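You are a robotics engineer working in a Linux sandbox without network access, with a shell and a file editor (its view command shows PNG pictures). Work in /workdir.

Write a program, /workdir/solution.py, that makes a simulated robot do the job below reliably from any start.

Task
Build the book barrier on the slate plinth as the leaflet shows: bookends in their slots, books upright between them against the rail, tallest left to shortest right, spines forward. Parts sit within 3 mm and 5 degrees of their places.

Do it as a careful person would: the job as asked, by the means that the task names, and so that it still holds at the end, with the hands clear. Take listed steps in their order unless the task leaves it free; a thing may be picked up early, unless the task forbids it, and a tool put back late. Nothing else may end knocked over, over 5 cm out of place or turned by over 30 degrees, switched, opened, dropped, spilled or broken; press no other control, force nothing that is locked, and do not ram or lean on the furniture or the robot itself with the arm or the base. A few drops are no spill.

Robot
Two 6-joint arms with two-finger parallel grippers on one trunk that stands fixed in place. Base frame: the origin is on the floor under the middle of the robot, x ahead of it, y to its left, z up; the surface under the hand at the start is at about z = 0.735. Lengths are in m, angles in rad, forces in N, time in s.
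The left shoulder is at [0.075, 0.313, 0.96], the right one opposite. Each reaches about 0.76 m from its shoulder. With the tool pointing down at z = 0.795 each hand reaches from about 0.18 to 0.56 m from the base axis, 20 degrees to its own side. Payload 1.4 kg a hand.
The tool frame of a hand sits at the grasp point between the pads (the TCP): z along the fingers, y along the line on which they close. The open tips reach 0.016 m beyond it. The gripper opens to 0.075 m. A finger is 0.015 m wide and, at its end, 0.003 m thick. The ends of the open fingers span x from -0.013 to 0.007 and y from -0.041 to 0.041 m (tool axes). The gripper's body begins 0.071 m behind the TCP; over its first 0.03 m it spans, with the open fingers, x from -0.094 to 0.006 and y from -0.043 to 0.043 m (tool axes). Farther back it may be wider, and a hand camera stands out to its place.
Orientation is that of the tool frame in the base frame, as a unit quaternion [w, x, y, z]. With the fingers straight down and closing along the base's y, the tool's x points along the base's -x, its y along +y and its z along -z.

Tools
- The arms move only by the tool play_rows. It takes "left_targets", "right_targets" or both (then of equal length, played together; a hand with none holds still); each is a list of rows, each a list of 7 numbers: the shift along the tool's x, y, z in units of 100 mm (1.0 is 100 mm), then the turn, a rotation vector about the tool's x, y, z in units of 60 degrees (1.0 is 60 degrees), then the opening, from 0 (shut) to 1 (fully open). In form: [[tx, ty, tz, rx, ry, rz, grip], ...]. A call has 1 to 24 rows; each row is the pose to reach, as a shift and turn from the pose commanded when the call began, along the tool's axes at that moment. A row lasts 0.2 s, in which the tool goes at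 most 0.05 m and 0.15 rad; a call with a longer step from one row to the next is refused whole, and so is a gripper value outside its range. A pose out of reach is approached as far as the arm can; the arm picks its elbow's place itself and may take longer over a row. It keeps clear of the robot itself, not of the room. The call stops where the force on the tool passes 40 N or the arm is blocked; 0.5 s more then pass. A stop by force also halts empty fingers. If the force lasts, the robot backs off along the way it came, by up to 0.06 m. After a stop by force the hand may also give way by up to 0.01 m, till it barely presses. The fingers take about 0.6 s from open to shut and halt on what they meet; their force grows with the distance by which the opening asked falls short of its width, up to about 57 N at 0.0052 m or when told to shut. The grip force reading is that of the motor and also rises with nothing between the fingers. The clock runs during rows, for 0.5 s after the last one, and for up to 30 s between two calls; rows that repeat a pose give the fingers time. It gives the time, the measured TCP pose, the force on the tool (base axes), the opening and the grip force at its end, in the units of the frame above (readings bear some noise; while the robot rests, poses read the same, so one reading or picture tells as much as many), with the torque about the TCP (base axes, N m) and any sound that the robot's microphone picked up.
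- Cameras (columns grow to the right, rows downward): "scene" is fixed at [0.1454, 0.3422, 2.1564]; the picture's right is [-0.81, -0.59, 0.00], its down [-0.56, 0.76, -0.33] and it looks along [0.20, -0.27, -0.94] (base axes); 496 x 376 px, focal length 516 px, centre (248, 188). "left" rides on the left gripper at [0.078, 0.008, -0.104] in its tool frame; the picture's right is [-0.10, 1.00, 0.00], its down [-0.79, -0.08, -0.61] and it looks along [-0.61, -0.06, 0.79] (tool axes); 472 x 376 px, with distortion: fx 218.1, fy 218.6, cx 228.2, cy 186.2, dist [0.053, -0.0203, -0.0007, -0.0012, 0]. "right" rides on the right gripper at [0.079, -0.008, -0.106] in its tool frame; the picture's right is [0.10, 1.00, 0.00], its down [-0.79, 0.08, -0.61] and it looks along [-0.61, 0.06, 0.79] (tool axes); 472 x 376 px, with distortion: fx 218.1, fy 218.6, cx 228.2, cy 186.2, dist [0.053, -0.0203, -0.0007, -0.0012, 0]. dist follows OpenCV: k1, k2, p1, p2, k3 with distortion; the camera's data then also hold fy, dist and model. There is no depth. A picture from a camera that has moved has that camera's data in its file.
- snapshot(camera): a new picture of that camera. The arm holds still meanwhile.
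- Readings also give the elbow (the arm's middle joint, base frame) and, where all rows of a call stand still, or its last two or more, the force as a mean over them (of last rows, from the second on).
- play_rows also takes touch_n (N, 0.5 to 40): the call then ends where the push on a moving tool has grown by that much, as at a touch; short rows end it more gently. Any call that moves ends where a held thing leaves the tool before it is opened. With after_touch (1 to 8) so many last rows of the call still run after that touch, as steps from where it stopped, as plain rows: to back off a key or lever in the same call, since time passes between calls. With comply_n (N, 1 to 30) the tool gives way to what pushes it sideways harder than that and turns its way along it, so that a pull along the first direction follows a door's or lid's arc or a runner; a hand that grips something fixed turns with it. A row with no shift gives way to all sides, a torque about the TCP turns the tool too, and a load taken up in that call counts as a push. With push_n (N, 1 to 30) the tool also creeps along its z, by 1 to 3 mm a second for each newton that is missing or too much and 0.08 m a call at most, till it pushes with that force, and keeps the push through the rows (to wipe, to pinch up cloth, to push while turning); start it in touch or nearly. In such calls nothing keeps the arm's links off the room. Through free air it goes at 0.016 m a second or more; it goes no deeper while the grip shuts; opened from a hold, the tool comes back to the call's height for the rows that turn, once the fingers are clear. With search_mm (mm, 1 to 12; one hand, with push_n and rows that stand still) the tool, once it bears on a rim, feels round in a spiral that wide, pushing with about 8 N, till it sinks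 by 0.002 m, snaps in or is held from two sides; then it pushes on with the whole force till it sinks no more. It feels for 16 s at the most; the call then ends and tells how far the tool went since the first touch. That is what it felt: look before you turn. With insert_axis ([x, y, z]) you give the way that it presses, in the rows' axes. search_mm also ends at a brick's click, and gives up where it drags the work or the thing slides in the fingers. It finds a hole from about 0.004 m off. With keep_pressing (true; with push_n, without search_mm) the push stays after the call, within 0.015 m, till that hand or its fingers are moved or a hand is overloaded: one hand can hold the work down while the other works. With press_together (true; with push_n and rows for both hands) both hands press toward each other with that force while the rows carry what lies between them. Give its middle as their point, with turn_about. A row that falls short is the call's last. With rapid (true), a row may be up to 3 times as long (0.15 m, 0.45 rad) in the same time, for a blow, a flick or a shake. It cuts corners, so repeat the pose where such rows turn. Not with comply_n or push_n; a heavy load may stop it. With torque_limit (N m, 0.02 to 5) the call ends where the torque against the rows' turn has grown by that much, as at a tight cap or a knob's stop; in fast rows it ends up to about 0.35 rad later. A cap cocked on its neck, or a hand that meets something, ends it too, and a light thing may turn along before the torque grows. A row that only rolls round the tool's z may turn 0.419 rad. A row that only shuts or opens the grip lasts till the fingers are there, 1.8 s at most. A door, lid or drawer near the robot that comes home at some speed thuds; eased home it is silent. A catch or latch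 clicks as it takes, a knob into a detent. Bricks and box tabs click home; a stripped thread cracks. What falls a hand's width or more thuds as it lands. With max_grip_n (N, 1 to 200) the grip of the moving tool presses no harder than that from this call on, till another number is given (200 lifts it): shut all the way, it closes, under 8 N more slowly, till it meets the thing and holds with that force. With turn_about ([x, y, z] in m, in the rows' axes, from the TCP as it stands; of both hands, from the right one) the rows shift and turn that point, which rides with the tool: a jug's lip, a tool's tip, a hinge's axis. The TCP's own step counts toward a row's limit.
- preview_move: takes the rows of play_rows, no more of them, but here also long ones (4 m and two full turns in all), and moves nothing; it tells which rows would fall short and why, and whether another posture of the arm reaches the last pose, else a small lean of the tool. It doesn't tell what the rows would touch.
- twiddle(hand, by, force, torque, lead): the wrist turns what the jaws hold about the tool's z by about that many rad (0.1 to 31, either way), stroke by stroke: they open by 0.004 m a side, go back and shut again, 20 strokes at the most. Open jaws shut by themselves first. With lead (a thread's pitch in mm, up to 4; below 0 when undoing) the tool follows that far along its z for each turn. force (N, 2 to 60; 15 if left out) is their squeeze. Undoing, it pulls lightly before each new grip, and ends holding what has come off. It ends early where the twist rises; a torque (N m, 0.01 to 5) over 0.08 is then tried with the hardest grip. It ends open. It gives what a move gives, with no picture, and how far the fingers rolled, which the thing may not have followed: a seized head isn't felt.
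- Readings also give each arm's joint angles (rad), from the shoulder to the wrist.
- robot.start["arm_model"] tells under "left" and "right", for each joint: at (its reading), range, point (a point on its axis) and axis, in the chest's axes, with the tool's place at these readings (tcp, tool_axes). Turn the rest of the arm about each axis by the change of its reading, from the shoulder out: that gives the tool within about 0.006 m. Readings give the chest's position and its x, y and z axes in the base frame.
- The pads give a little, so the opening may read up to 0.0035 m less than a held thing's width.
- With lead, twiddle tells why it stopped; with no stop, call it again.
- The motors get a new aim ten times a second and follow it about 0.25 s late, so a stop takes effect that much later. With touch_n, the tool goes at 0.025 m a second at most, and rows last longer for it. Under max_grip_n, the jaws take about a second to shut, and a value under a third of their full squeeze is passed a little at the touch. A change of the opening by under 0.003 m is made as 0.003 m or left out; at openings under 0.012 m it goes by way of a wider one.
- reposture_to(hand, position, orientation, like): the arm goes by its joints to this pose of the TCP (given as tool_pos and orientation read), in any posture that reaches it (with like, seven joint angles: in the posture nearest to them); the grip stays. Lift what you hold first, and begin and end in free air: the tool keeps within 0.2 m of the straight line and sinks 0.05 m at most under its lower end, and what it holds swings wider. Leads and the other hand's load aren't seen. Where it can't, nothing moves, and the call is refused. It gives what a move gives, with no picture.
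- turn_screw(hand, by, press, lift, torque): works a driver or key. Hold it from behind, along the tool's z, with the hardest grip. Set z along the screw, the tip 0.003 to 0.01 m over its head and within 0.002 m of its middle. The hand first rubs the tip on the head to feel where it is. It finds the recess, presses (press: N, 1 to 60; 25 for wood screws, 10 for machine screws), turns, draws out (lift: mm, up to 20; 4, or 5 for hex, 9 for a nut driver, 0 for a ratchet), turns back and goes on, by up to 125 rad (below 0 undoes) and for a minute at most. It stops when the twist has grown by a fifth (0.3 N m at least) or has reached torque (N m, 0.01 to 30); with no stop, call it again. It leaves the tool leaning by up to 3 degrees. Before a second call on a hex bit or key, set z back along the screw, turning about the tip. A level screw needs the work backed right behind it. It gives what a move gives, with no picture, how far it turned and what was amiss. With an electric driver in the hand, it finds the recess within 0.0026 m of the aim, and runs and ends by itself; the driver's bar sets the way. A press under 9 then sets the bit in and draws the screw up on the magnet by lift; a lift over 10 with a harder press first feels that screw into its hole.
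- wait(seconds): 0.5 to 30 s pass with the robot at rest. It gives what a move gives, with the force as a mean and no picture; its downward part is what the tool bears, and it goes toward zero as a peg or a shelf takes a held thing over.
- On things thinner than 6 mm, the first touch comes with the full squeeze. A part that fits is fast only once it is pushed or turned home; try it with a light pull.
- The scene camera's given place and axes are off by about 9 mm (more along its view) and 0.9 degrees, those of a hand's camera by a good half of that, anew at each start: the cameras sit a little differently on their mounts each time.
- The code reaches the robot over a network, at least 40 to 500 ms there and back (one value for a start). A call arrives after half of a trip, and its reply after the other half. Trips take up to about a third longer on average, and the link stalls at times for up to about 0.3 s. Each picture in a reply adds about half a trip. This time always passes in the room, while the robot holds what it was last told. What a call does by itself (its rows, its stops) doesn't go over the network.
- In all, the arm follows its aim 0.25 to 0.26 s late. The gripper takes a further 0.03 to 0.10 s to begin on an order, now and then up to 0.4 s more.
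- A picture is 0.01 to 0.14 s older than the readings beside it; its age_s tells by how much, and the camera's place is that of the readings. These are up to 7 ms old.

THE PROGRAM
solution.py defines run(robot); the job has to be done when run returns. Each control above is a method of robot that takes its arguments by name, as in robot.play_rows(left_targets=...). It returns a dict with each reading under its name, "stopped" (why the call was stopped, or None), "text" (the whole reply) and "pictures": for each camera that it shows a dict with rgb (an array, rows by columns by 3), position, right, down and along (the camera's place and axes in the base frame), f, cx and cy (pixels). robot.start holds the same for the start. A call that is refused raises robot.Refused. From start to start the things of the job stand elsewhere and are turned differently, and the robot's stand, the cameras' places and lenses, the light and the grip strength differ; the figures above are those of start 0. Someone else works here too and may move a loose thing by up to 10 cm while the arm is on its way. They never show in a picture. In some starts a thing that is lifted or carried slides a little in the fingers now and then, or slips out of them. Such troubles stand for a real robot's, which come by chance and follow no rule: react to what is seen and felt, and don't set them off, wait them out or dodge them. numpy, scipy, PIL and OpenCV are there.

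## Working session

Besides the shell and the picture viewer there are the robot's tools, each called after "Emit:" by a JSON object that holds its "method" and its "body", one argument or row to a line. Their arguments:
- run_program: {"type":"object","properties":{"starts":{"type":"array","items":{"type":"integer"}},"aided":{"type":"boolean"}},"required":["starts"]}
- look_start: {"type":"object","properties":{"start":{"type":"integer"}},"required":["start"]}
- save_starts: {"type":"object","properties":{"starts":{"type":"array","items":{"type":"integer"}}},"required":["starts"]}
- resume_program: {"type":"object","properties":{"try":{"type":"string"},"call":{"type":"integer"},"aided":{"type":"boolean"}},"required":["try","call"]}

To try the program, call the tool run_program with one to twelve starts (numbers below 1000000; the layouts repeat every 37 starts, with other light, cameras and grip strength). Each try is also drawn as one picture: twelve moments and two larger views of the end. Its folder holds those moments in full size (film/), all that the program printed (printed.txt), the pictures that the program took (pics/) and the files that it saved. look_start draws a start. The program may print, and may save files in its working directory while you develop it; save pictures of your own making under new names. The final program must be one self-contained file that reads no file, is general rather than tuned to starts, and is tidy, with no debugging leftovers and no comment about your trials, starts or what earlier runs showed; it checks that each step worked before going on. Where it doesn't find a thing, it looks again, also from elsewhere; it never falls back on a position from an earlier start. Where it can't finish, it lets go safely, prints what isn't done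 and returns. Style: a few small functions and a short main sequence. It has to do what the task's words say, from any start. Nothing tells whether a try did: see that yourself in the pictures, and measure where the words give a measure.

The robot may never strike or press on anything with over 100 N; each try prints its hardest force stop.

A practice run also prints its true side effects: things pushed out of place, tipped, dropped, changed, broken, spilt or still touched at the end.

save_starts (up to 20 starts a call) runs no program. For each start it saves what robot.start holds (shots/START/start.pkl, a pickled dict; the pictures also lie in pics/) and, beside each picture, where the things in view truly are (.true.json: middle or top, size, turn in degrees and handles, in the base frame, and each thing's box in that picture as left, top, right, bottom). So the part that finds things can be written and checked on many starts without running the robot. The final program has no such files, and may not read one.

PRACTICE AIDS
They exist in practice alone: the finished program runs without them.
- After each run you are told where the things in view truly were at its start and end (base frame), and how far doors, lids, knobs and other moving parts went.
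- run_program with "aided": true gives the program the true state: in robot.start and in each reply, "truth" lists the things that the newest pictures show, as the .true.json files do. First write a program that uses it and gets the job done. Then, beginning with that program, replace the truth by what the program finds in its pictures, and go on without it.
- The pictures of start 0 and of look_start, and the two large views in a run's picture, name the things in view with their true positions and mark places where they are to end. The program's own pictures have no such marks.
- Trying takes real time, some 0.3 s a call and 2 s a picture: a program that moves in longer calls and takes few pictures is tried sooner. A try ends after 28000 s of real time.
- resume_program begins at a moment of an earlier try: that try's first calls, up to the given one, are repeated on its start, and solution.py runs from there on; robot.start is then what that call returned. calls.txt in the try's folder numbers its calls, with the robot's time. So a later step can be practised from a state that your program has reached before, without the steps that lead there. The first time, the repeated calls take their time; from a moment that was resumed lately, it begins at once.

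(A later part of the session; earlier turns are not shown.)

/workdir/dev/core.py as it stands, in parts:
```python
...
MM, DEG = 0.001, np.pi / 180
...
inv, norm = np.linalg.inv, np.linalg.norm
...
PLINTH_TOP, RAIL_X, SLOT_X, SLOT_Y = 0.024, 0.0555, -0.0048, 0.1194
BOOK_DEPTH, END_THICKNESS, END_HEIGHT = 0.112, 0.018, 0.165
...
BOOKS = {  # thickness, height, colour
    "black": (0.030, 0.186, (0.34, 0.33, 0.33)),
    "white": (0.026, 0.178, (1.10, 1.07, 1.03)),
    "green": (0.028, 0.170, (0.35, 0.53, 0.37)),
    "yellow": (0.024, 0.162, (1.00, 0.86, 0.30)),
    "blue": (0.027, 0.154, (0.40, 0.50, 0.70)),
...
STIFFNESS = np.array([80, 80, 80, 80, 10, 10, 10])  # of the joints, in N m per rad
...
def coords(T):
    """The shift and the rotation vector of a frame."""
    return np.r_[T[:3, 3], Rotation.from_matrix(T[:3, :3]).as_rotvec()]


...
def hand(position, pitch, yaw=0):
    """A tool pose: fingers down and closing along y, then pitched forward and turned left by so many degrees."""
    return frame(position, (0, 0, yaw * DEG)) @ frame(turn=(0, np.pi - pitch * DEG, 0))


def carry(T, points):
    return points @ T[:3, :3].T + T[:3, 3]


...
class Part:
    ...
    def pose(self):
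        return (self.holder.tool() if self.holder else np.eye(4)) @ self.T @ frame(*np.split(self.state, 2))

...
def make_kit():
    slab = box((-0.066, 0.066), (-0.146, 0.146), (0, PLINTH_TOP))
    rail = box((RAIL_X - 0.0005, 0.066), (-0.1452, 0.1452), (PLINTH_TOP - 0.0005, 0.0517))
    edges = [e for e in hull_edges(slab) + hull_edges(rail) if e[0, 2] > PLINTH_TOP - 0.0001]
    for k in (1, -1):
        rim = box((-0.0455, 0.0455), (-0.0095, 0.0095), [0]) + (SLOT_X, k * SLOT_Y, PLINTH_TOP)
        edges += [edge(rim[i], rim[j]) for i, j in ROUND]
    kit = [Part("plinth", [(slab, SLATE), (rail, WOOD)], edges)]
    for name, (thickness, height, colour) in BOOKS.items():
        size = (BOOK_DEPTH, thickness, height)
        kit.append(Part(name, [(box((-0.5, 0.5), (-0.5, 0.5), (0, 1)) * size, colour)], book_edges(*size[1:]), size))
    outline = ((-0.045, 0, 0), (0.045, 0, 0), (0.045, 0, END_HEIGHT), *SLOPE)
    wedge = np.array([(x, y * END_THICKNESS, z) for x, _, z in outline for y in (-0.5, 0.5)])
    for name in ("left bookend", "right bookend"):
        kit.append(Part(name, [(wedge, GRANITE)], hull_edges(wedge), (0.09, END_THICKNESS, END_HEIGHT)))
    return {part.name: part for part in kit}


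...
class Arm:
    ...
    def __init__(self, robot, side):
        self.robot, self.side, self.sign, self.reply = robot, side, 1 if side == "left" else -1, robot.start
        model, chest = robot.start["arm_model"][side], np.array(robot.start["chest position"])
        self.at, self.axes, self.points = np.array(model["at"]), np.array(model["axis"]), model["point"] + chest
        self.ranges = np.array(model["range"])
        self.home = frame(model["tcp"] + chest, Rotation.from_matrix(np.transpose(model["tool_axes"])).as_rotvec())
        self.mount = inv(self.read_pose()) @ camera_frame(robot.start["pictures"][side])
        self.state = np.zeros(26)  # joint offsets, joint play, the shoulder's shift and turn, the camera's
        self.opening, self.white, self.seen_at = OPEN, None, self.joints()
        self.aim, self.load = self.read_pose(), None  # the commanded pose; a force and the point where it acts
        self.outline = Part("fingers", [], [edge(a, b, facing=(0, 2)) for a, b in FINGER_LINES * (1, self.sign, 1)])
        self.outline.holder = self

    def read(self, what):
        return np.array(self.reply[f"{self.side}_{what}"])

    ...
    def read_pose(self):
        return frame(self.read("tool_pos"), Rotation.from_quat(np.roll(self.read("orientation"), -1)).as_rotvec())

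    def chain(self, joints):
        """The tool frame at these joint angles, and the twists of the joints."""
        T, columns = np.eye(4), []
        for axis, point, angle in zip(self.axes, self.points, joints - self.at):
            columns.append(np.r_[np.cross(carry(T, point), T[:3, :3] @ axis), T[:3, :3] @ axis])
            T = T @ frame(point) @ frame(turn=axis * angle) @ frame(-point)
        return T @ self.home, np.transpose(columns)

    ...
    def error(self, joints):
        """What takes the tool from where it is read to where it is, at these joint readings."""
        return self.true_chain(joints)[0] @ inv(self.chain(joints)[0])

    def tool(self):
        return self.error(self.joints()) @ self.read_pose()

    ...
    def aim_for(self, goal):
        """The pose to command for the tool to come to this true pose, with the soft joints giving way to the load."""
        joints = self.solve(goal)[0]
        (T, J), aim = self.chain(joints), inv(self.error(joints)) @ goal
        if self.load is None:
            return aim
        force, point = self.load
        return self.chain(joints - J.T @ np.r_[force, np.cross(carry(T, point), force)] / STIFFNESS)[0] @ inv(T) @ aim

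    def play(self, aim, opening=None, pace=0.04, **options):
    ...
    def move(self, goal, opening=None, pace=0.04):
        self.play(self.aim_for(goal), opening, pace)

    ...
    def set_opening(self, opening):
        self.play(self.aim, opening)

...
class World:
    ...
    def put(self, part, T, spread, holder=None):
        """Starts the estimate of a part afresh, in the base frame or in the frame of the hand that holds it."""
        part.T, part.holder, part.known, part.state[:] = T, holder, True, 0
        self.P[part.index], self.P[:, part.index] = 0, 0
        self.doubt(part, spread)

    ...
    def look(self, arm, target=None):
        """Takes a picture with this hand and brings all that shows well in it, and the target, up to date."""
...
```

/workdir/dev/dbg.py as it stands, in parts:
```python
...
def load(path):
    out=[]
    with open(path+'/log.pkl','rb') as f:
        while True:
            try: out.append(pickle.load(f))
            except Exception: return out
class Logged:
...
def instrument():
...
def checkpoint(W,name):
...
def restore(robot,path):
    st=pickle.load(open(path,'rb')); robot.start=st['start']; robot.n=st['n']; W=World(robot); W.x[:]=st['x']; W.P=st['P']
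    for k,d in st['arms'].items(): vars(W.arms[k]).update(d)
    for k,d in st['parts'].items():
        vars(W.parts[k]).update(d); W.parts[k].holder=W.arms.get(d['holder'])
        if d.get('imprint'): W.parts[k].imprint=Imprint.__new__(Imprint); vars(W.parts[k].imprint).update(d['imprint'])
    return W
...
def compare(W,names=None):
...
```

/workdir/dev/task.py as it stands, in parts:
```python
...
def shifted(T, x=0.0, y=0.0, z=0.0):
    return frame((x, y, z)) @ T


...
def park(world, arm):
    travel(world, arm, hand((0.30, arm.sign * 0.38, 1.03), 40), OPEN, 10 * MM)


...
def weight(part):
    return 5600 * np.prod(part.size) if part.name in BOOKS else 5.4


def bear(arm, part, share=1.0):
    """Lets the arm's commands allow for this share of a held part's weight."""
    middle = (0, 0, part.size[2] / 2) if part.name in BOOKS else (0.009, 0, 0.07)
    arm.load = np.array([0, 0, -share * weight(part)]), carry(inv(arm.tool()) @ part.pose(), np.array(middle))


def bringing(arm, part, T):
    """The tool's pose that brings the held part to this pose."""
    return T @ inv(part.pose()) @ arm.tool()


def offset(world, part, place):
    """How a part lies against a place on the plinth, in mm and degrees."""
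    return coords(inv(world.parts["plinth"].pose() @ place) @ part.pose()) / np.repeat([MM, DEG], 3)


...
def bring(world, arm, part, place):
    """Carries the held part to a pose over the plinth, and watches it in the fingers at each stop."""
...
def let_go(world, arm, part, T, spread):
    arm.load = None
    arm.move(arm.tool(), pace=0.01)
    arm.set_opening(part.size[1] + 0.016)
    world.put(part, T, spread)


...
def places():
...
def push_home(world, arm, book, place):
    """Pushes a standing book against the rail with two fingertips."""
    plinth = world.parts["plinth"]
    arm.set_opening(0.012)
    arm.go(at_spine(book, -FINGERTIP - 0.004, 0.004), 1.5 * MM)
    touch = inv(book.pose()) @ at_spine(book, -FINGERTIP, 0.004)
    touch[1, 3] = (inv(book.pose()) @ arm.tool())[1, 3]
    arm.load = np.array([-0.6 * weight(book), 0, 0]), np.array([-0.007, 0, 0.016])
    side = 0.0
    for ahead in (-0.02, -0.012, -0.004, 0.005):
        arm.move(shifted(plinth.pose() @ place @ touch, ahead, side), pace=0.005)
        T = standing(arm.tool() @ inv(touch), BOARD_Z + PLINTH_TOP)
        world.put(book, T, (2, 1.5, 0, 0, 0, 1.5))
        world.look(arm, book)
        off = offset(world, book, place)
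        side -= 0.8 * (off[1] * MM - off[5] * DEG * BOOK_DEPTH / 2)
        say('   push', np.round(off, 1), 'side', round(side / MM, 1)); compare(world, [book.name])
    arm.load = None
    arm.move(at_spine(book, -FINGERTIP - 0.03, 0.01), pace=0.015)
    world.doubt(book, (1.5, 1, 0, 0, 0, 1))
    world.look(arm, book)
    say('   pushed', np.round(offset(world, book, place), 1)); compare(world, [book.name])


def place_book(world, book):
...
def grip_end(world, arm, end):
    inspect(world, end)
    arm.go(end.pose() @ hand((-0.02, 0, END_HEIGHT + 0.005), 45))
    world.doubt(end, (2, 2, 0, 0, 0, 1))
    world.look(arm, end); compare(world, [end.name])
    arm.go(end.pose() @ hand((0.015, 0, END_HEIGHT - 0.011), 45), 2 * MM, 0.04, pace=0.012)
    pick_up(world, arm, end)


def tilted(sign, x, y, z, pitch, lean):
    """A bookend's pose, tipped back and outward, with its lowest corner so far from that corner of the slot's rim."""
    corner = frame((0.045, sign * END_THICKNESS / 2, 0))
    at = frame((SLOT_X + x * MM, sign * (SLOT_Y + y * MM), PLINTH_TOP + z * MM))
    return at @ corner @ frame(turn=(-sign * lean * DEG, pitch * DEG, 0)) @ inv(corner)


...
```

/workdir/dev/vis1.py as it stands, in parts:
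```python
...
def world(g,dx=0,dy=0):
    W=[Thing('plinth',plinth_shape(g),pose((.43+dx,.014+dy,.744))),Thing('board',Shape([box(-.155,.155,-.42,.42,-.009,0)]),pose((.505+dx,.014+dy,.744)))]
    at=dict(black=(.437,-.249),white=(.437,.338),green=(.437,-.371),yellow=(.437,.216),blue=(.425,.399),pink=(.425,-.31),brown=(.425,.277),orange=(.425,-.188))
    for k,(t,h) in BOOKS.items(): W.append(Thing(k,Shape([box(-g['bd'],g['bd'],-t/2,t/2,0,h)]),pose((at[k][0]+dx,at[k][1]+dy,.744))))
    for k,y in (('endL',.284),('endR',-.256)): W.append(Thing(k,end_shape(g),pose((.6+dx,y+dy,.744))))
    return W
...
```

```bash
cd /workdir; sed -n 296,385p dev/core.py; ls runs/016_start0 | head -40; ls start0/pics; wc -l dev/core.py dev/task.py
```

```text
    def __init__(self, arm, picture, arms):
        self.arm, rgb = arm, picture["rgb"].astype(np.float32)
        self.focal = np.array([picture["f"], picture.get("fy", picture["f"])])
        self.centre, self.dist = np.array([picture["cx"], picture["cy"]]) - 0.5, picture.get("dist", [0] * 5)
        if arm.white is None:
            pixels = rgb.reshape(-1, 3)
            arm.white = np.median(pixels[pixels.sum(1) > np.percentile(pixels.sum(1), 75)], axis=0)
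        self.image = cv2.GaussianBlur(rgb / arm.white.astype(np.float32), (0, 0), 0.6)
        self.colours = cv2.medianBlur(self.image, 3)
        grey = np.log(self.image.mean(2) + 0.1)
        self.detail = grey - gaussian_filter1d(grey, 4, axis=0)
        self.cover(arms)

    def cover(self, arms):
        """Marks the pixels that the hands leave free."""
        self.update()
        self.free = np.ones(self.image.shape[:2], np.uint8)
        for other in arms:
            for corners in other.solids():
                points = carry(other.tool(), corners)
                if (carry(inv(self.T), points)[:, 2] > 0.01).all():
                    cv2.fillConvexPoly(self.free, cv2.convexHull(self.project(points).astype(np.int32)), 0)
        self.free = cv2.erode(self.free, np.ones((9, 9), np.uint8))

    def update(self):
        self.T = self.arm.tool() @ self.arm.mount @ frame(self.arm.state[20:23], self.arm.state[23:])

    def project(self, points):
        local = (points - self.T[:3, 3]) @ self.T[:3, :3]
        x, y = np.moveaxis(local[..., :2] / np.maximum(local[..., 2:], 1e-3), -1, 0).clip(-9, 9)
        k1, k2, p1, p2, k3 = self.dist
        r = np.minimum(x * x + y * y, 2.2)
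        gain = 1 + r * (k1 + r * (k2 + r * k3))
        bent = [x * gain + 2 * p1 * x * y + p2 * (r + 2 * x * x), y * gain + p1 * (r + 2 * y * y) + 2 * p2 * x * y]
        return np.stack(bent, -1) * self.focal + self.centre

    def shows(self, pixels, masked=True):
        """Which of these pixels lie in the picture and are not covered by a hand."""
        height, width = self.free.shape
        u, v = np.moveaxis(pixels.round().astype(int), -1, 0)
        inside = (u > 3) & (u < width - 4) & (v > 3) & (v < height - 4)
        return inside & ((self.free[v * inside, u * inside] > 0) | (not masked))

    def visible(self, points, others):
        hidden = [other.hides(self.T[:3, 3], points) for other in others]
        return ~np.any(hidden, axis=0) if hidden else np.ones(len(points), bool)

    def likeness(self, spots, poses, others=()):
        """For each pose of these spots: how well their colours match where they show, and what share shows."""
        points = spots[:, :3] @ poses[:, :3, :3].transpose(0, 2, 1) + poses[:, None, :3, 3]
        sight = self.T[:3, 3] - points
        area = (spots[:, 3:6] @ poses[:, :3, :3].transpose(0, 2, 1) * sight).sum(2).clip(0) / norm(sight, axis=2)
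        pixels = self.project(points)
        shown = self.shows(pixels) & (area > 0)
        shown[shown] = self.visible(points[shown], others)
        u, v = np.moveaxis((pixels * shown[..., None]).round().astype(int), -1, 0)
        match = colour_match(self.colours[v, u], spots[:, 6:])
        seen = (area * shown).sum(1) + 1e-12
        return (match * area * shown).sum(1) / seen, seen / (area.sum(1) + 1e-9)

    def pattern(self, points):
        """The picture's fine detail at these points, scaled to length 1 along the last axis."""
        detail = cv2.remap(self.detail, self.project(points).astype(np.float32), None, cv2.INTER_LINEAR)
        return detail / (norm(detail, axis=-1, keepdims=True) + 1e-9)

    def edges(self, part, others):
        """The part's visible edge points: pixels, normals, and how a twist moves them along their normals."""
        T = part.pose()
        sight = carry(inv(T), self.T[:3, 3]) - part.edges[:, :3]
        faces = (np.einsum("nd,nkd->nk", sight, part.edges[:, 6:12].reshape(-1, 2, 3)) > 0).sum(1)
        facing = (faces >= part.edges[:, 12]) & (faces <= part.edges[:, 13])
        points, along = carry(T, part.edges[:, :3]), part.edges[:, 3:6] @ T[:3, :3].T
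        pixels = self.project(points)
        run = np.cumsum(norm(np.diff(pixels, axis=0, prepend=pixels[:1]), axis=1)) // 5
        shown = self.shows(pixels, bool(part.hulls)) & (norm(sight, axis=1) > (0.085 if part.hulls else 0))
        keep = np.flatnonzero(facing & shown & (np.diff(run, prepend=-1) > 0))
        keep = keep[self.visible(points[keep], [o for o in others if o is not part or len(o.hulls) > 1])]
        points, pixels = points[keep], pixels[keep]
        slopes = np.stack([self.project(points + 1e-5 * axis) - pixels for axis in np.eye(3)], 1) / 1e-5
        tangents = np.einsum("nk,nkd->nd", along[keep], slopes)
        normals = tangents[:, ::-1] * (-1, 1) / (norm(tangents, axis=1)[:, None] + 1e-9)
        pull = np.einsum("nkd,nd->nk", slopes, normals)
        return pixels, normals, np.c_[pull, np.cross(points, pull)], part.edge_ids[keep]

    def contrast(self, pixels, normals, reach):
        """The strength of edges across each normal, at half-pixel steps from -reach to reach."""
        steps = np.arange(-reach - 1, reach + 1.1, 0.5)[:, None]
        tangents, profile = normals[:, ::-1] * (1, -1), 0
        for side in (-3, -1.5, 0, 1.5, 3):
calls.txt
ck_black.pkl
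ck_left.pkl
ck_overleft.pkl
ck_survey.pkl
ck_white.pkl
film
film.png
log.pkl
notes.txt
pics
printed.txt
solution.py
v003.jpg
v005.jpg
v007.jpg
v009.jpg
v011.jpg
v013.jpg
v015.jpg
v017.jpg
v019.jpg
v021.jpg
v024.jpg
v026.jpg
v030.jpg
v032.jpg
v034.jpg
v036.jpg
v038.jpg
v040.jpg
v042.jpg
v044.jpg
v046.jpg
v048.jpg
v050.jpg
v052.jpg
v054.jpg
v056.jpg
v058.jpg
000_left.json
000_left.png
000_right.json
000_right.png
000_scene.json
000_scene.png
  653 dev/core.py
  294 dev/task.py
  947 total
```

View /workdir/start0/pics/000_scene.png

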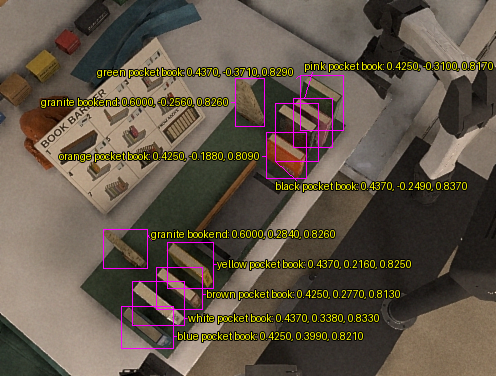

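View /workdir/runs/016_start0/film.png

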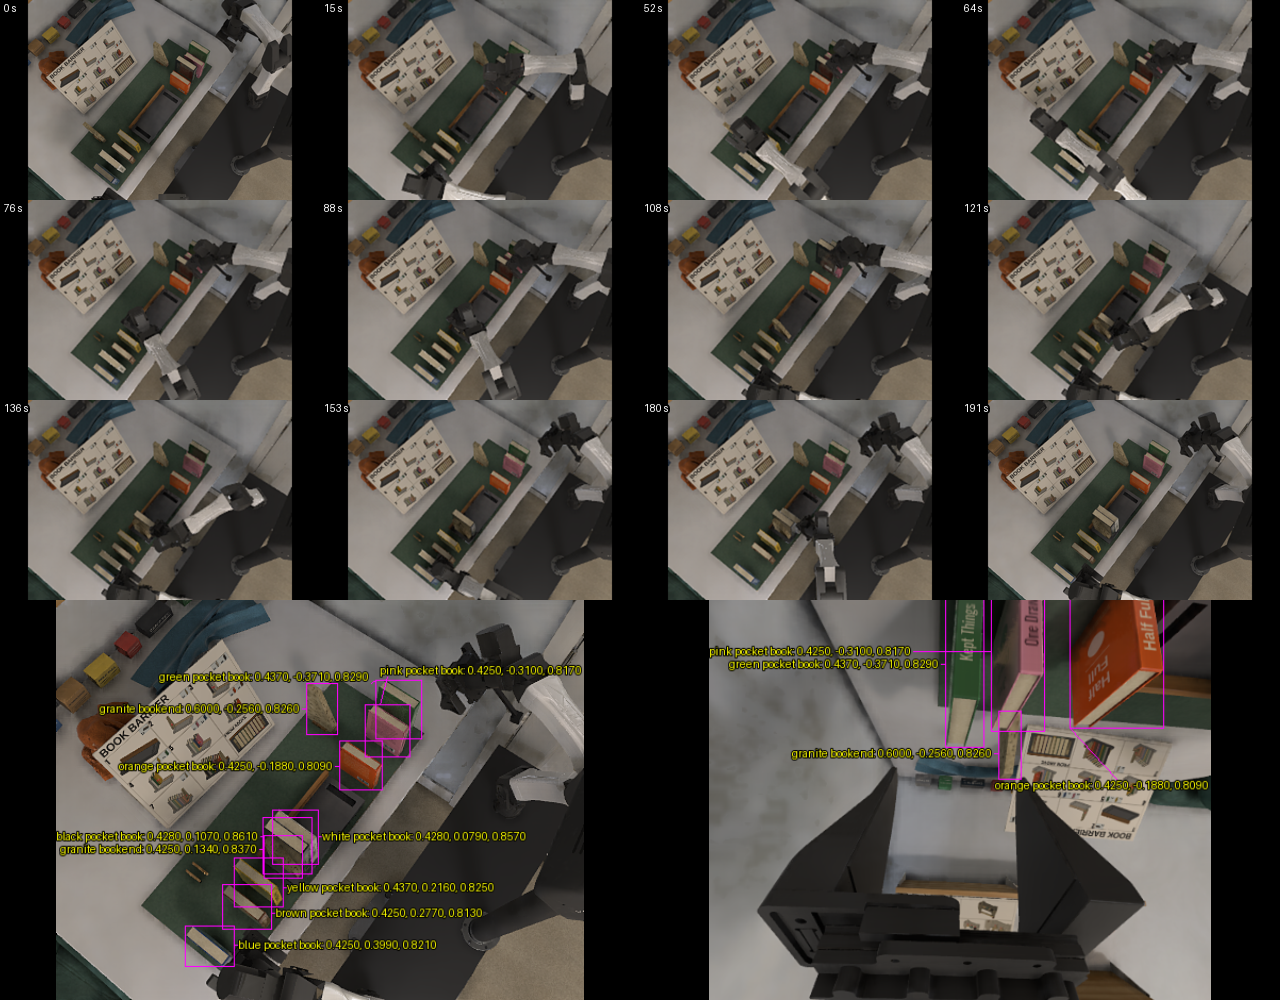

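```bash
cd /workdir; cat runs/016_start0/printed.txt | cut -c1-300 | head; ls; ls dev; ls runs; ls *.png *.jpg dev/*.png dev/*.jpg 2>/dev/null | head -50
```

```text
dev
pics
runs
shots
solution.py
start0
view
ba.py
base.py
cols.pkl
core.py
dbg.py
e1.py
fing.pkl
fing.py
fing2.pkl
fing2.py
fing3.pkl
fing3.py
j1.py
j2.py
j3.py
kin.py
mm.py
mont.py
overview.py
poses.pkl
reach.py
sum8.sh
t1.py
t2.py
t3.py
t4.py
t5.py
t6.py
t7.py
t8.py
t9.py
task.py
views.pkl
vis0.py
vis1.py
002_start1
004_start0
005_start0
006_start0
007_start0
008_start1
008_start10
008_start13
008_start2
008_start22
008_start27
008_start3
008_start32
008_start5
008_start6
008_start8
008_start9
009_start0
010_start0
011_start0
012_start1
013_start22
014_start22
015_start0
016_start0
```

```bash
cd /workdir; cat > solution.py <<'EOF'
for f in ('core','dbg','task'): exec(open(f'/workdir/dev/{f}.py').read())
def run(robot):
    robot=Logged(robot); instrument(); W=restore(robot,'/workdir/runs/016_start0/ck_white.pkl')
    TRUE['plinth']=dict(centre=[0.43,0.014,0.77])
    for name in list(BOOKS)[2:]:
        say('=====',name); place_book(W,W.parts[name]); checkpoint(W,name)
EOF
tail -3 runs/016_start0/calls.txt | cut -c1-200
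```

```text
148 187.9 s play_rows
149 188.0 s snapshot
150 191.2 s play_rows
```

Emit:
{"method": "resume_program", "body": {
  "try": "016_start0",
  "call": 150,
  "aided": true
}}

```text
start 0: the program ran to its end; ended at 513 s after 288 calls; force stops 0; side effects: none; picture: runs/017_start0/film.png
truly, at the start (base frame, m): granite bookend middle [0.6, 0.284, 0.826], turned -90.0 degrees; granite bookend middle [0.6, -0.256, 0.826], turned -90.0 degrees; black pocket book middle [0.437, -0.249, 0.837], turned -90.0 degrees; white pocket book middle [0.437, 0.338, 0.833], turned -90.0 degrees; green pocket book middle [0.437, -0.371, 0.829], turned -90.0 degrees; yellow pocket book middle [0.437, 0.216, 0.825], turned -90.0 degrees; blue pocket book middle [0.425, 0.399, 0.821], turned -90.0 degrees; pink pocket book middle [0.425, -0.31, 0.817], turned -90.0 degrees; brown pocket book middle [0.425, 0.277, 0.813], turned -90.0 degrees; orange pocket book middle [0.425, -0.188, 0.809], turned -90.0 degrees
truly, at the end (base frame, m): granite bookend middle [0.425, 0.134, 0.837], turned -90.0 degrees; granite bookend middle [0.6, -0.256, 0.826], turned -90.0 degrees; black pocket book middle [0.428, 0.107, 0.861], turned -90.0 degrees; white pocket book middle [0.428, 0.079, 0.857], turned -90.0 degrees; green pocket book middle [0.428, 0.051, 0.853], turned -90.0 degrees; yellow pocket book middle [0.428, 0.024, 0.849], turned -90.0 degrees; blue pocket book middle [0.428, -0.003, 0.845], turned -90.0 degrees; pink pocket book middle [0.428, -0.029, 0.841], turned -90.0 degrees; brown pocket book middle [0.428, -0.055, 0.837], turned -90.0 degrees; orange pocket book middle [0.428, -0.083, 0.833], turned -90.0 degrees
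truly, parts that move: brown shipping box left bottom flap turns from 90 (shut) to 0 (open) degrees: 0 at the start, 0 to 0 on the way, 0 at the end; brown shipping box front bottom flap turns from 90 (shut) to 0 (open) degrees: 0 at the start, 0 to 0 on the way, 0 at the end
```

```bash
cd /workdir; grep -E '=====|   set|   free|   push|checkpoint|imprint' runs/017_start0/notes.txt | cut -c1-150 | awk '!/imprint/ || $2<0.85'; cat runs/017_start0/printed.txt | head -5 | cut -c1-300
```

```text
===== green
   set [-1.3 -3.6  0.5 -0.3  0.3 -0.2] corr [0. 0. 0. 0. 0. 0.]
   set [-0.1 -0.4  0.2 -0.1  0.   0. ] corr [1.  2.8 0.  0.2 0.  0.1]
   free [-0.2 -0.6 -0.   0.   0.   0. ]
   push [-20.   -0.7  -0.    0.    0.   -0.8] side -0.0
   push [-7.8 -0.2 -0.   0.   0.  -0.8] side -0.5
   push [-0.7 -0.1 -0.   0.   0.  -0.6] side -0.9
   push [ 1.1 -0.1 -0.   0.   0.   0.3] side -0.6
   pushed [ 0.3 -0.2 -0.   0.   0.   0.2]
checkpoint green at call 197
===== yellow
   set [ 2.1 -3.2  0.6 -0.1 -0.5 -0.4] corr [0. 0. 0. 0. 0. 0.]
   set [-1.  -0.4  0.4 -0.5 -0.2  0.1] corr [-1.7  2.6  0.   0.1  0.   0.3]
   free [-1.6 -0.3 -0.   0.   0.  -0.1]
   push [-18.9   0.4  -0.    0.    0.    0.3] side -0.1
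   push [-9.7 -0.3 -0.   0.   0.  -0.2] side -0.0
   push [-1.8  0.4 -0.   0.   0.   0.4] side -0.0
   push [ 1.8 -0.3 -0.   0.   0.  -0.5] side -0.2
   pushed [ 1.3 -0.2  0.   0.   0.  -0.7]
checkpoint yellow at call 241
===== blue
   set [-1.9 -0.8  0.4 -0.1 -0.1 -0.4] corr [0. 0. 0. 0. 0. 0.]
   set [ 1.9 -1.1  0.5 -0.3 -0.1  0.3] corr [1.6 0.7 0.  0.1 0.  0.3]
   set [ 1.  -0.7  0.3 -0.1 -0.3  0.1] corr [0.  1.6 0.  0.3 0.  0. ]
   free [ 0.3 -0.7 -0.   0.   0.   0.1]
   push [-18.9   0.3  -0.    0.    0.    0.6] side 0.3
   push [-7.1  0.3 -0.   0.   0.   1.1] side 0.9
   push [-0.1 -0.2 -0.   0.   0.   0.6] side 1.5
   push [ 2.5 -0.4 -0.   0.   0.  -0. ] side 1.8
   pushed [ 0.7  0.1 -0.   0.   0.  -0.1]
checkpoint blue at call 288
===== pink
   set [-1.  -3.1  0.2 -0.3  0.   0.1] corr [0. 0. 0. 0. 0. 0.]
   set [ 0.4 -0.5 -0.3 -0.2  0.2 -0.1] corr [ 0.8  2.5  0.   0.3  0.  -0.1]
   free [ 0.2 -0.3 -0.   0.   0.  -0.3]
   push [-20.9  -1.2  -0.    0.    0.   -0.6] side 0.5
   push [-10.8  -1.1  -0.    0.    0.   -0.4] side 1.2
   push [-1.6 -0.1 -0.   0.   0.   0.7] side 1.8
   push [ 1.   0.5 -0.   0.   0.   1.7] side 2.7
   pushed [ 0.9  0.4 -0.   0.   0.   1.7]
checkpoint pink at call 332
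===== brown
   set [-1.7 -4.  -0.4  0.  -0.2 -0.4] corr [0. 0. 0. 0. 0. 0.]
   set [ 1.8 -0.8 -0.2 -0.3 -0.3  0. ] corr [ 1.4  3.2  0.  -0.   0.   0.3]
   set [ 1.3  0.6 -0.1 -0.3 -0.4  0.1] corr [-0.   3.9  0.   0.2  0.   0.3]
   free [ 0.7  0.6 -0.   0.   0.   0.1]
   push [-18.1   1.   -0.    0.    0.    0.5] side -0.4
   push [-8.3  0.7 -0.   0.   0.   0. ] side -1.0
   push [-1.9  0.2 -0.   0.   0.  -0.2] side -1.3
   push [ 1.   0.9 -0.   0.   0.  -1.3] side -3.0
   pushed [-0.1  0.7 -0.   0.   0.  -1.1]
checkpoint brown at call 382
===== orange
   set [-0.8 -1.5 -0.2 -0.1  0.2 -0.1] corr [0. 0. 0. 0. 0. 0.]
   set [ 0.1 -2.  -0.3 -0.   0.2 -0.2] corr [0.6 1.2 0.  0.1 0.  0.1]
   set [-1.4  1.  -0.3 -0.1  0.2  0.3] corr [0.6 2.8 0.  0.1 0.  0.2]
   set [ 0.8 -2.3 -0.3 -0.   0.  -0.3] corr [1.6 2.  0.  0.1 0.  0. ]
   set [ 0.5  0.1 -0.2 -0.1 -0.1  0. ] corr [1.  3.8 0.  0.2 0.  0.2]
   free [ 0.2  0.2 -0.   0.   0.   0.1]
   push [-19.7  -0.5  -0.    0.    0.   -0.7] side -0.1
   push [-10.7  -0.3  -0.    0.    0.   -0.7] side -0.5
   push [-2.9 -0.2 -0.   0.   0.  -0.8] side -0.9
   push [ 2.7 -0.6 -0.   0.   0.  -0.5] side -0.8
   pushed [ 0.9 -0.6 -0.   0.   0.  -0.4]
checkpoint orange at call 438
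```

View /workdir/runs/017_start0/film.png

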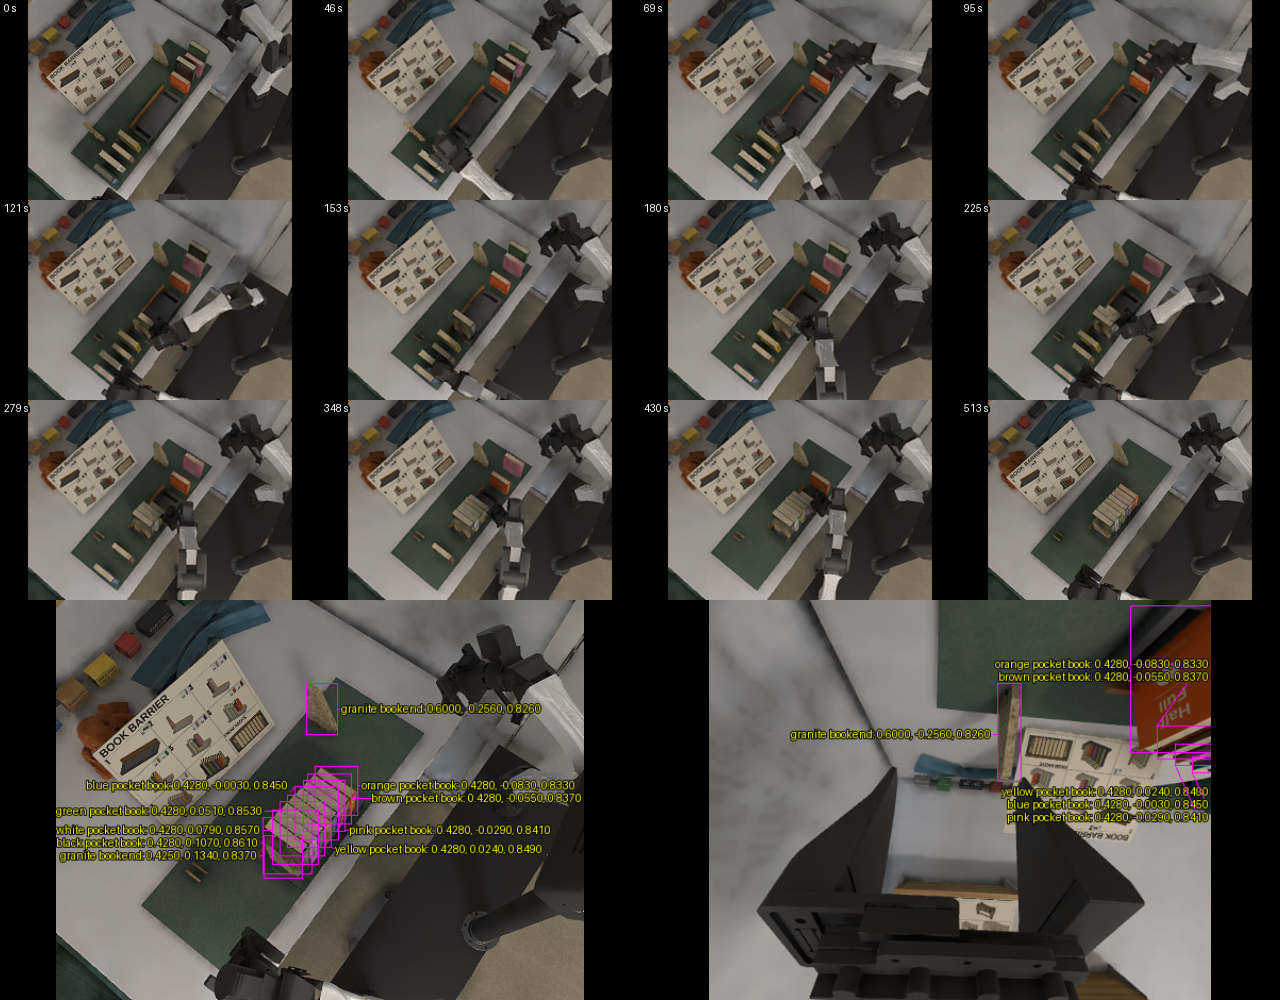

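```bash
cd /workdir; python - <<'EOF'
import re
s=open('dev/core.py').read()
s=s.replace("self.aim, self.load = self.read_pose(), None  # the commanded pose; a force and the point where it acts",
"self.aim, self.loads = self.read_pose(), []  # the commanded pose; forces and the tool's points where they act")
s=s.replace('''        (T, J), aim = self.chain(joints), inv(self.error(joints)) @ goal
        if self.load is None:
            return aim
        force, point = self.load
        return self.chain(joints - J.T @ np.r_[force, np.cross(carry(T, point), force)] / STIFFNESS)[0] @ inv(T) @ aim
''','''        T, J = self.chain(joints)
        torques = sum(J.T @ np.r_[force, np.cross(carry(T, point), force)] for force, point in self.loads)
        return self.chain(joints - torques / STIFFNESS)[0] @ inv(T) @ inv(self.error(joints)) @ goal
''')
s=s.replace("with the soft joints giving way to the load.","with the soft joints giving way to its loads.")
open('dev/core.py','w').write(s)
s=open('dev/task.py').read()
s=s.replace('''def bear(arm, part, share=1.0):
    """Lets the arm's commands allow for this share of a held part's weight."""
    middle = (0, 0, part.size[2] / 2) if part.name in BOOKS else (0.009, 0, 0.07)
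    arm.load = np.array([0, 0, -share * weight(part)]), carry(inv(arm.tool()) @ part.pose(), np.array(middle))
''','''def bear(arm, part, push=(0, 0, 0), at=(0, 0, 0)):
    """Lets the arm's commands allow for a held part's weight, and for a push that it is to give with a point of it."""
    middle = (0, 0, part.size[2] / 2) if part.name in BOOKS else (0.009, 0, 0.07)
    points = carry(inv(arm.tool()) @ part.pose(), np.array([middle, at]))
    arm.loads = list(zip(-np.array([(0, 0, weight(part)), push]), points))
''')
s=s.replace("arm.load = None","arm.loads = []")
s=s.replace("arm.load = np.array([-0.6 * weight(book), 0, 0]), np.array([-0.007, 0, 0.016])","arm.loads = [(np.array([-0.6 * weight(book), 0, 0]), np.array([-0.007, 0, 0.016]))]")
s=s.replace("hand((0.015, 0, END_HEIGHT - 0.011), 45)","hand((0.017, 0, END_HEIGHT - 0.009), 45)")
open('dev/task.py','w').write(s)
EOF
cat > dev/x1.py <<'EOF'
def corner_of(world, end, sign):
    E = inv(world.parts["plinth"].pose()) @ end.pose()
    c = carry(E, np.array([(0.045, sign * 0.009, 0), (-0.045, -sign * 0.009, 0)])) - (SLOT_X + 0.045, sign * (SLOT_Y + 0.009), PLINTH_TOP)
    r = coords(E)[3:] / DEG
    return np.r_[c[0] / MM * (1, sign, 1), r[1], -sign * r[0], r[2], c[1, 2] / MM]

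def step(world, arm, end, pose, push, tag=''):
    sign = arm.sign
    bear(arm, end, np.multiply(push, (1, sign, 1)), (0.045, sign * 0.009, 0))
    arm.move(bringing(arm, end, world.parts["plinth"].pose() @ tilted(sign, *pose)), pace=0.005)
    world.look(arm)
    c = corner_of(world, end, sign)
    say('   STEP', tag, pose, push, '-> xyz', np.round(c[:3], 1), 'pitch lean yaw', np.round(c[3:6], 1), 'front z', round(c[6], 1)); compare(world, [end.name])
    return c

def trial(world, arm, end):
    step(world, arm, end, (-6, 5, 8, 4, 8), (0, 0, 0), 'hover')
    step(world, arm, end, (-6, -5, 4, 4, 8), (0, 0, 0), 'in')
    step(world, arm, end, (-6, -5, -1, 4, 8), (0, 0, -2), 'down')
    step(world, arm, end, (-6, 0, -4, 4, 7), (0, 1.5, -2), 'out')
    step(world, arm, end, (0, 0, -5, 4, 3), (2.5, 0.3, -2), 'back')
    step(world, arm, end, (0, 0, -7, 2, 1), (2, 0, -2), 'half')
    step(world, arm, end, (0, 0, -8, 0, 0), (0, 0, -2), 'up')
EOF
cat > solution.py <<'EOF'
for f in ('core','dbg','task','x1'): exec(open(f'/workdir/dev/{f}.py').read())
def run(robot):
    robot=Logged(robot); instrument(); W=restore(robot,'/workdir/runs/017_start0/ck_orange.pkl')
    TRUE['plinth']=dict(centre=[0.43,0.014,0.77])
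    end=W.parts['right bookend']; arm=W.arms['right']
    grip_end(W,arm,end)
    bring(W,arm,end,tilted(-1,-6,16,26,4,8)); checkpoint(W,'overright')
    trial(W,arm,end)
    checkpoint(W,'in')
    bear(arm,end); arm.move(arm.tool(),pace=0.005)
    arm.set_opening(0.034); arm.loads=[]
    W.put(end,W.parts['plinth'].pose()@places()[end.name],(1,1,3,2,1,1))
    arm.move(shifted(arm.tool(), -0.03, 0, 0.04))
    W.look(arm,end); say('seated',np.round(offset(W,end,places()[end.name]),1)); compare(W)
    park(W,arm)
EOF
tail -2 runs/017_start0/calls.txt
```

```text
437 509.9 s snapshot
438 513.0 s play_rows
```

Emit:
{"method": "resume_program", "body": {
  "try": "017_start0",
  "call": 438,
  "aided": true
}}

```text
start 0: the program ran to its end; ended at 556 s after 38 calls; force stops 0; side effects: none; picture: runs/018_start0/film.png
truly, at the start (base frame, m): granite bookend middle [0.6, 0.284, 0.826], turned -90.0 degrees; granite bookend middle [0.6, -0.256, 0.826], turned -90.0 degrees; black pocket book middle [0.437, -0.249, 0.837], turned -90.0 degrees; white pocket book middle [0.437, 0.338, 0.833], turned -90.0 degrees; green pocket book middle [0.437, -0.371, 0.829], turned -90.0 degrees; yellow pocket book middle [0.437, 0.216, 0.825], turned -90.0 degrees; blue pocket book middle [0.425, 0.399, 0.821], turned -90.0 degrees; pink pocket book middle [0.425, -0.31, 0.817], turned -90.0 degrees; brown pocket book middle [0.425, 0.277, 0.813], turned -90.0 degrees; orange pocket book middle [0.425, -0.188, 0.809], turned -90.0 degrees
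truly, at the end (base frame, m): granite bookend middle [0.425, 0.134, 0.837], turned -90.0 degrees; granite bookend middle [0.425, -0.105, 0.837], turned -90.0 degrees; black pocket book middle [0.428, 0.107, 0.861], turned -90.0 degrees; white pocket book middle [0.428, 0.079, 0.857], turned -90.0 degrees; green pocket book middle [0.428, 0.051, 0.853], turned -90.0 degrees; yellow pocket book middle [0.428, 0.024, 0.849], turned -90.0 degrees; blue pocket book middle [0.428, -0.003, 0.845], turned -90.0 degrees; pink pocket book middle [0.428, -0.029, 0.841], turned -90.0 degrees; brown pocket book middle [0.428, -0.055, 0.837], turned -90.0 degrees; orange pocket book middle [0.428, -0.083, 0.833], turned -90.0 degrees
```

```bash
cd /workdir; sed -n '/overright/,$p' runs/018_start0/notes.txt | cut -c1-200
```

```text
checkpoint overright at call 457
#458 r at [ 441.  -135.8  937.7] err [ 1.3 -1.1  4.1] [ 0.2 -0.7  0.1] F [ 0.2  0.  -5.5] g 0.0178
      imprint 0.85 at rest 0.77 slide [-1.4  0.  -0.2]
#459 look right placed=True plih:19/0.55/0.90 gren:11/0.35/0.00 yelw:33/0.58/0.06 blue:56/0.77/0.22 pink:78/0.77/0.32 bron:105/0.68/0.51 orae:131/0.86/0.39 rigd:97/0.88/0.77?
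   STEP hover (-6, 5, 8, 4, 8) (0, 0, 0) -> xyz [-1.6  7.5 12.5] pitch lean yaw [ 3.2  8.  -0.1] front z 20.0
      right bookend: est [  -1.7 -138.6  121.8] rot [ 8.   3.2 -0.1]  true [  -2. -140.  122.] yaw -1.0 tilt 9  diff [ 0.3  1.4 -0.2]
#460 r at [ 440.3 -127.7  929.9] err [-0.5 -3.   0.5] [-0.3 -0.  -0.1] F [-0.9 -0.5 -4.7] g 0.0178
      imprint 0.84 at rest 0.83 slide [-0.7  0.1 -0.2]
#461 look right placed=True plih:26/0.61/0.88 gren:15/0.40/0.00 yelw:41/0.69/0.03 blue:65/0.78/0.14 pink:84/0.79/0.33 bron:116/0.69/0.52 orae:122/0.81/0.47 rigd:97/0.91/0.74?
   STEP in (-6, -5, 4, 4, 8) (0, 0, 0) -> xyz [-7.4 -0.9  4.7] pitch lean yaw [ 4.1  7.6 -0. ] front z 13.5
      right bookend: est [  -6.2 -129.7  114.6] rot [ 7.6  4.1 -0. ]  true [  -6. -130.  114.] yaw 0.0 tilt 9  diff [-0.2  0.3  0.6]
#462 r at [ 435.7 -127.7  919.7] err [-4.9 -2.9 -4.8] [-0.7  1.5  0.2] F [-0.1 -0.5 -4.6] g 0.0178
      imprint 0.83 at rest 0.81 slide [-1.1  0.2  0.2]
#463 look right placed=True plih:28/0.45/0.24 gren:15/0.33/0.00 yelw:41/0.58/0.02 blue:63/0.78/0.03 pink:85/0.81/0.28 bron:121/0.74/0.57 orae:131/0.85/0.50 rigd:97/0.81/0.71?
   STEP down (-6, -5, -1, 4, 8) (0, 0, -2) -> xyz [-14.3   0.2  -5.9] pitch lean yaw [ 5.4  7.3 -0. ] front z 4.9
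      right bookend: est [ -11.  -130.4  105. ] rot [ 7.3  5.4 -0. ]  true [ -11. -131.  104.] yaw -1.0 tilt 10  diff [-0.   0.6  1. ]
#464 r at [ 436.6 -129.9  919.4] err [-4.  -2.9 -2.3] [-0.2  1.3 -0.2] F [-0.7  1.2 -2.2] g 0.0178
      imprint 0.84 at rest 0.81 slide [-0.9  0.1  0.5]
#465 look right placed=True plih:26/0.60/0.21 gren:16/0.30/0.00 yelw:41/0.60/0.03 blue:62/0.81/0.02 pink:86/0.82/0.28 bron:123/0.72/0.56 orae:129/0.82/0.49 rigd:98/0.84/0.72?
   STEP out (-6, 0, -4, 4, 7) (0, 1.5, -2) -> xyz [-14.9   0.3  -6.4] pitch lean yaw [5.4 7.1 0. ] front z 4.3
      right bookend: est [ -11.6 -130.3  104.4] rot [7.1 5.4 0. ]  true [ -11. -130.  104.] yaw 0.0 tilt 9  diff [-0.6 -0.3  0.4]
#466 r at [ 447.2 -117.1  920.3] err [ 0.5 -1.  -0.7] [ 0.3 -0.  -0.1] F [-1.8 -1.1 -5.8] g 0.0178
      imprint 0.84 at rest 0.82 slide [-0.6 -0.1 -0. ]
#467 look right placed=True plih:21/0.59/0.89 gren:15/0.23/0.00 yelw:41/0.62/0.02 blue:64/0.79/0.02 pink:84/0.81/0.24 bron:116/0.70/0.59 orae:104/0.88/0.49 rigd:97/0.77/0.58?
   STEP back (0, 0, -5, 4, 3) (2.5, 0.3, -2) -> xyz [-0.4  0.3 -6.8] pitch lean yaw [ 4.2  3.4 -0.2] front z 0.9
      right bookend: est [   1.  -124.6  103.2] rot [ 3.4  4.2 -0.2]  true [   1. -125.  103.] yaw 0.0 tilt 6  diff [0.  0.4 0.2]
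#468 r at [ 442.1 -110.9  915.9] err [ 0.9 -0.4 -2.2] [ 0.1  0.5 -0.2] F [ 0.1  0.3 -5.7] g 0.0178
      imprint 0.89 at rest 0.84 slide [-0.3 -0.4  0.2]
#469 look right placed=True plih:23/0.58/0.99 gren:20/0.14/0.01 yelw:47/0.47/0.07 blue:70/0.67/0.00 pink:87/0.85/0.18 bron:118/0.75/0.58 orae:88/0.82/0.54 rigd:97/0.73/0.40?
   STEP half (0, 0, -7, 2, 1) (2, 0, -2) -> xyz [-0.5  1.  -9.6] pitch lean yaw [ 2.6  1.  -0.2] front z -5.2
      right bookend: est [  -1.6 -121.7   99. ] rot [ 1.   2.6 -0.2]  true [  -1. -122.   98.] yaw 0.0 tilt 3  diff [-0.6  0.3  1. ]
#470 r at [ 434.7 -107.8  911.6] err [-0.8 -0.1 -4.5] [ 0.1  0.8 -0. ] F [ 1.3 -0.1 -5.9] g 0.0178
      imprint 0.87 at rest 0.75 slide [ 0.4 -1.   0.5]
#471 look right placed=True plih:21/0.64/0.98 gren:14/0.44/0.00 yelw:53/0.54/0.12 blue:74/0.69/0.00 pink:117/0.85/0.10 bron:138/0.78/0.44 orae:84/0.66/0.47 rigd:99/0.57/0.30?
   STEP up (0, 0, -8, 0, 0) (0, 0, -2) -> xyz [ -2.4   1.1 -12.4] pitch lean yaw [0.8 0.6 0.2] front z -11.1
      right bookend: est [  -6.2 -121.5   94.7] rot [0.6 0.8 0.2]  true [  -5. -120.   94.] yaw 0.0 tilt 1  diff [-1.2 -1.5  0.7]
checkpoint in at call 471
#472 r at [ 436.  -109.7  912.6] err [ 0.5 -0.2  0.4] [ 0.  -0.2 -0.1] F [-0.4  0.  -4.4] g 0.0178
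#473 r at [ 446.3 -107.1  930. ]  F [-1.  -1.1  0.1] g 0.0338
#474 r at [ 417.6 -107.3  966.4] err [ 1.3 -0.2 -3.6] [-0.2  0.5  0. ] F [-1.1 -1.4 -1.1] g 0.0338
#475 look right placed=True whie:24/0.56/0.07 gren:35/0.24/0.15 yelw:66/0.70/0.19 blue:89/0.69/0.37 pink:112/0.69/0.44 bron:106/0.67/0.50 orae:86/0.86/0.59 rigd:90/0.67/0.61
seated [-0.2  0.4  2.5  0.1 -0.3  0.2]
      left bookend: est [ -4.5 120.5  94.6] rot [-0.1  0.5 -0.5]  true [ -5. 120.  93.] yaw 0.0 tilt 0  diff [0.5 0.5 1.6]
      right bookend: est [  -5.4 -119.1   95. ] rot [ 0.1 -0.3  0.2]  true [  -5. -119.   93.] yaw 0.0 tilt 0  diff [-0.4 -0.1  2. ]
      black: est [ -0.4  93.7 117. ] rot [ 0.   0.  -0.4]  true [ -2.  93. 117.] yaw 0.0 tilt 0  diff [1.6 0.7 0. ]
      white: est [ -0.5  64.1 113. ] rot [ 0.   0.  -2.6]  true [ -2.  65. 113.] yaw 0.0 tilt 0  diff [ 1.5 -0.9 -0. ]
      green: est [ -0.4  38.1 109. ] rot [0.  0.  1.1]  true [ -2.  37. 109.] yaw 0.0 tilt 0  diff [ 1.6  1.1 -0. ]
      yellow: est [ -0.5   8.9 105. ] rot [ 0.   0.  -2.6]  true [ -2.  10. 105.] yaw 0.0 tilt 0  diff [ 1.5 -1.1 -0. ]
      blue: est [ -0.  -18.1 101. ] rot [ 0.   0.  -2.2]  true [ -2. -17. 101.] yaw 0.0 tilt 0  diff [ 2.  -1.1 -0. ]
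      pink: est [  0.4 -43.9  97. ] rot [ 0.   0.  -0.4]  true [ -2. -43.  97.] yaw 0.0 tilt 0  diff [ 2.4 -0.9 -0. ]
      brown: est [ -1.5 -68.6  93. ] rot [ 0.   0.  -0.1]  true [ -2. -69.  93.] yaw 0.0 tilt 0  diff [ 0.5  0.4 -0. ]
      orange: est [ -1.4 -96.3  89. ] rot [ 0.   0.  -0.1]  true [ -2. -97.  89.] yaw 0.0 tilt 0  diff [ 0.6  0.7 -0. ]
#476 r at [ 300.8 -382.3 1032.2] err [ 0.8 -2.3  2.2] [-0.2 -0.3 -0.3] F [-0.9  0.4 -1.3] g 0.0748
```

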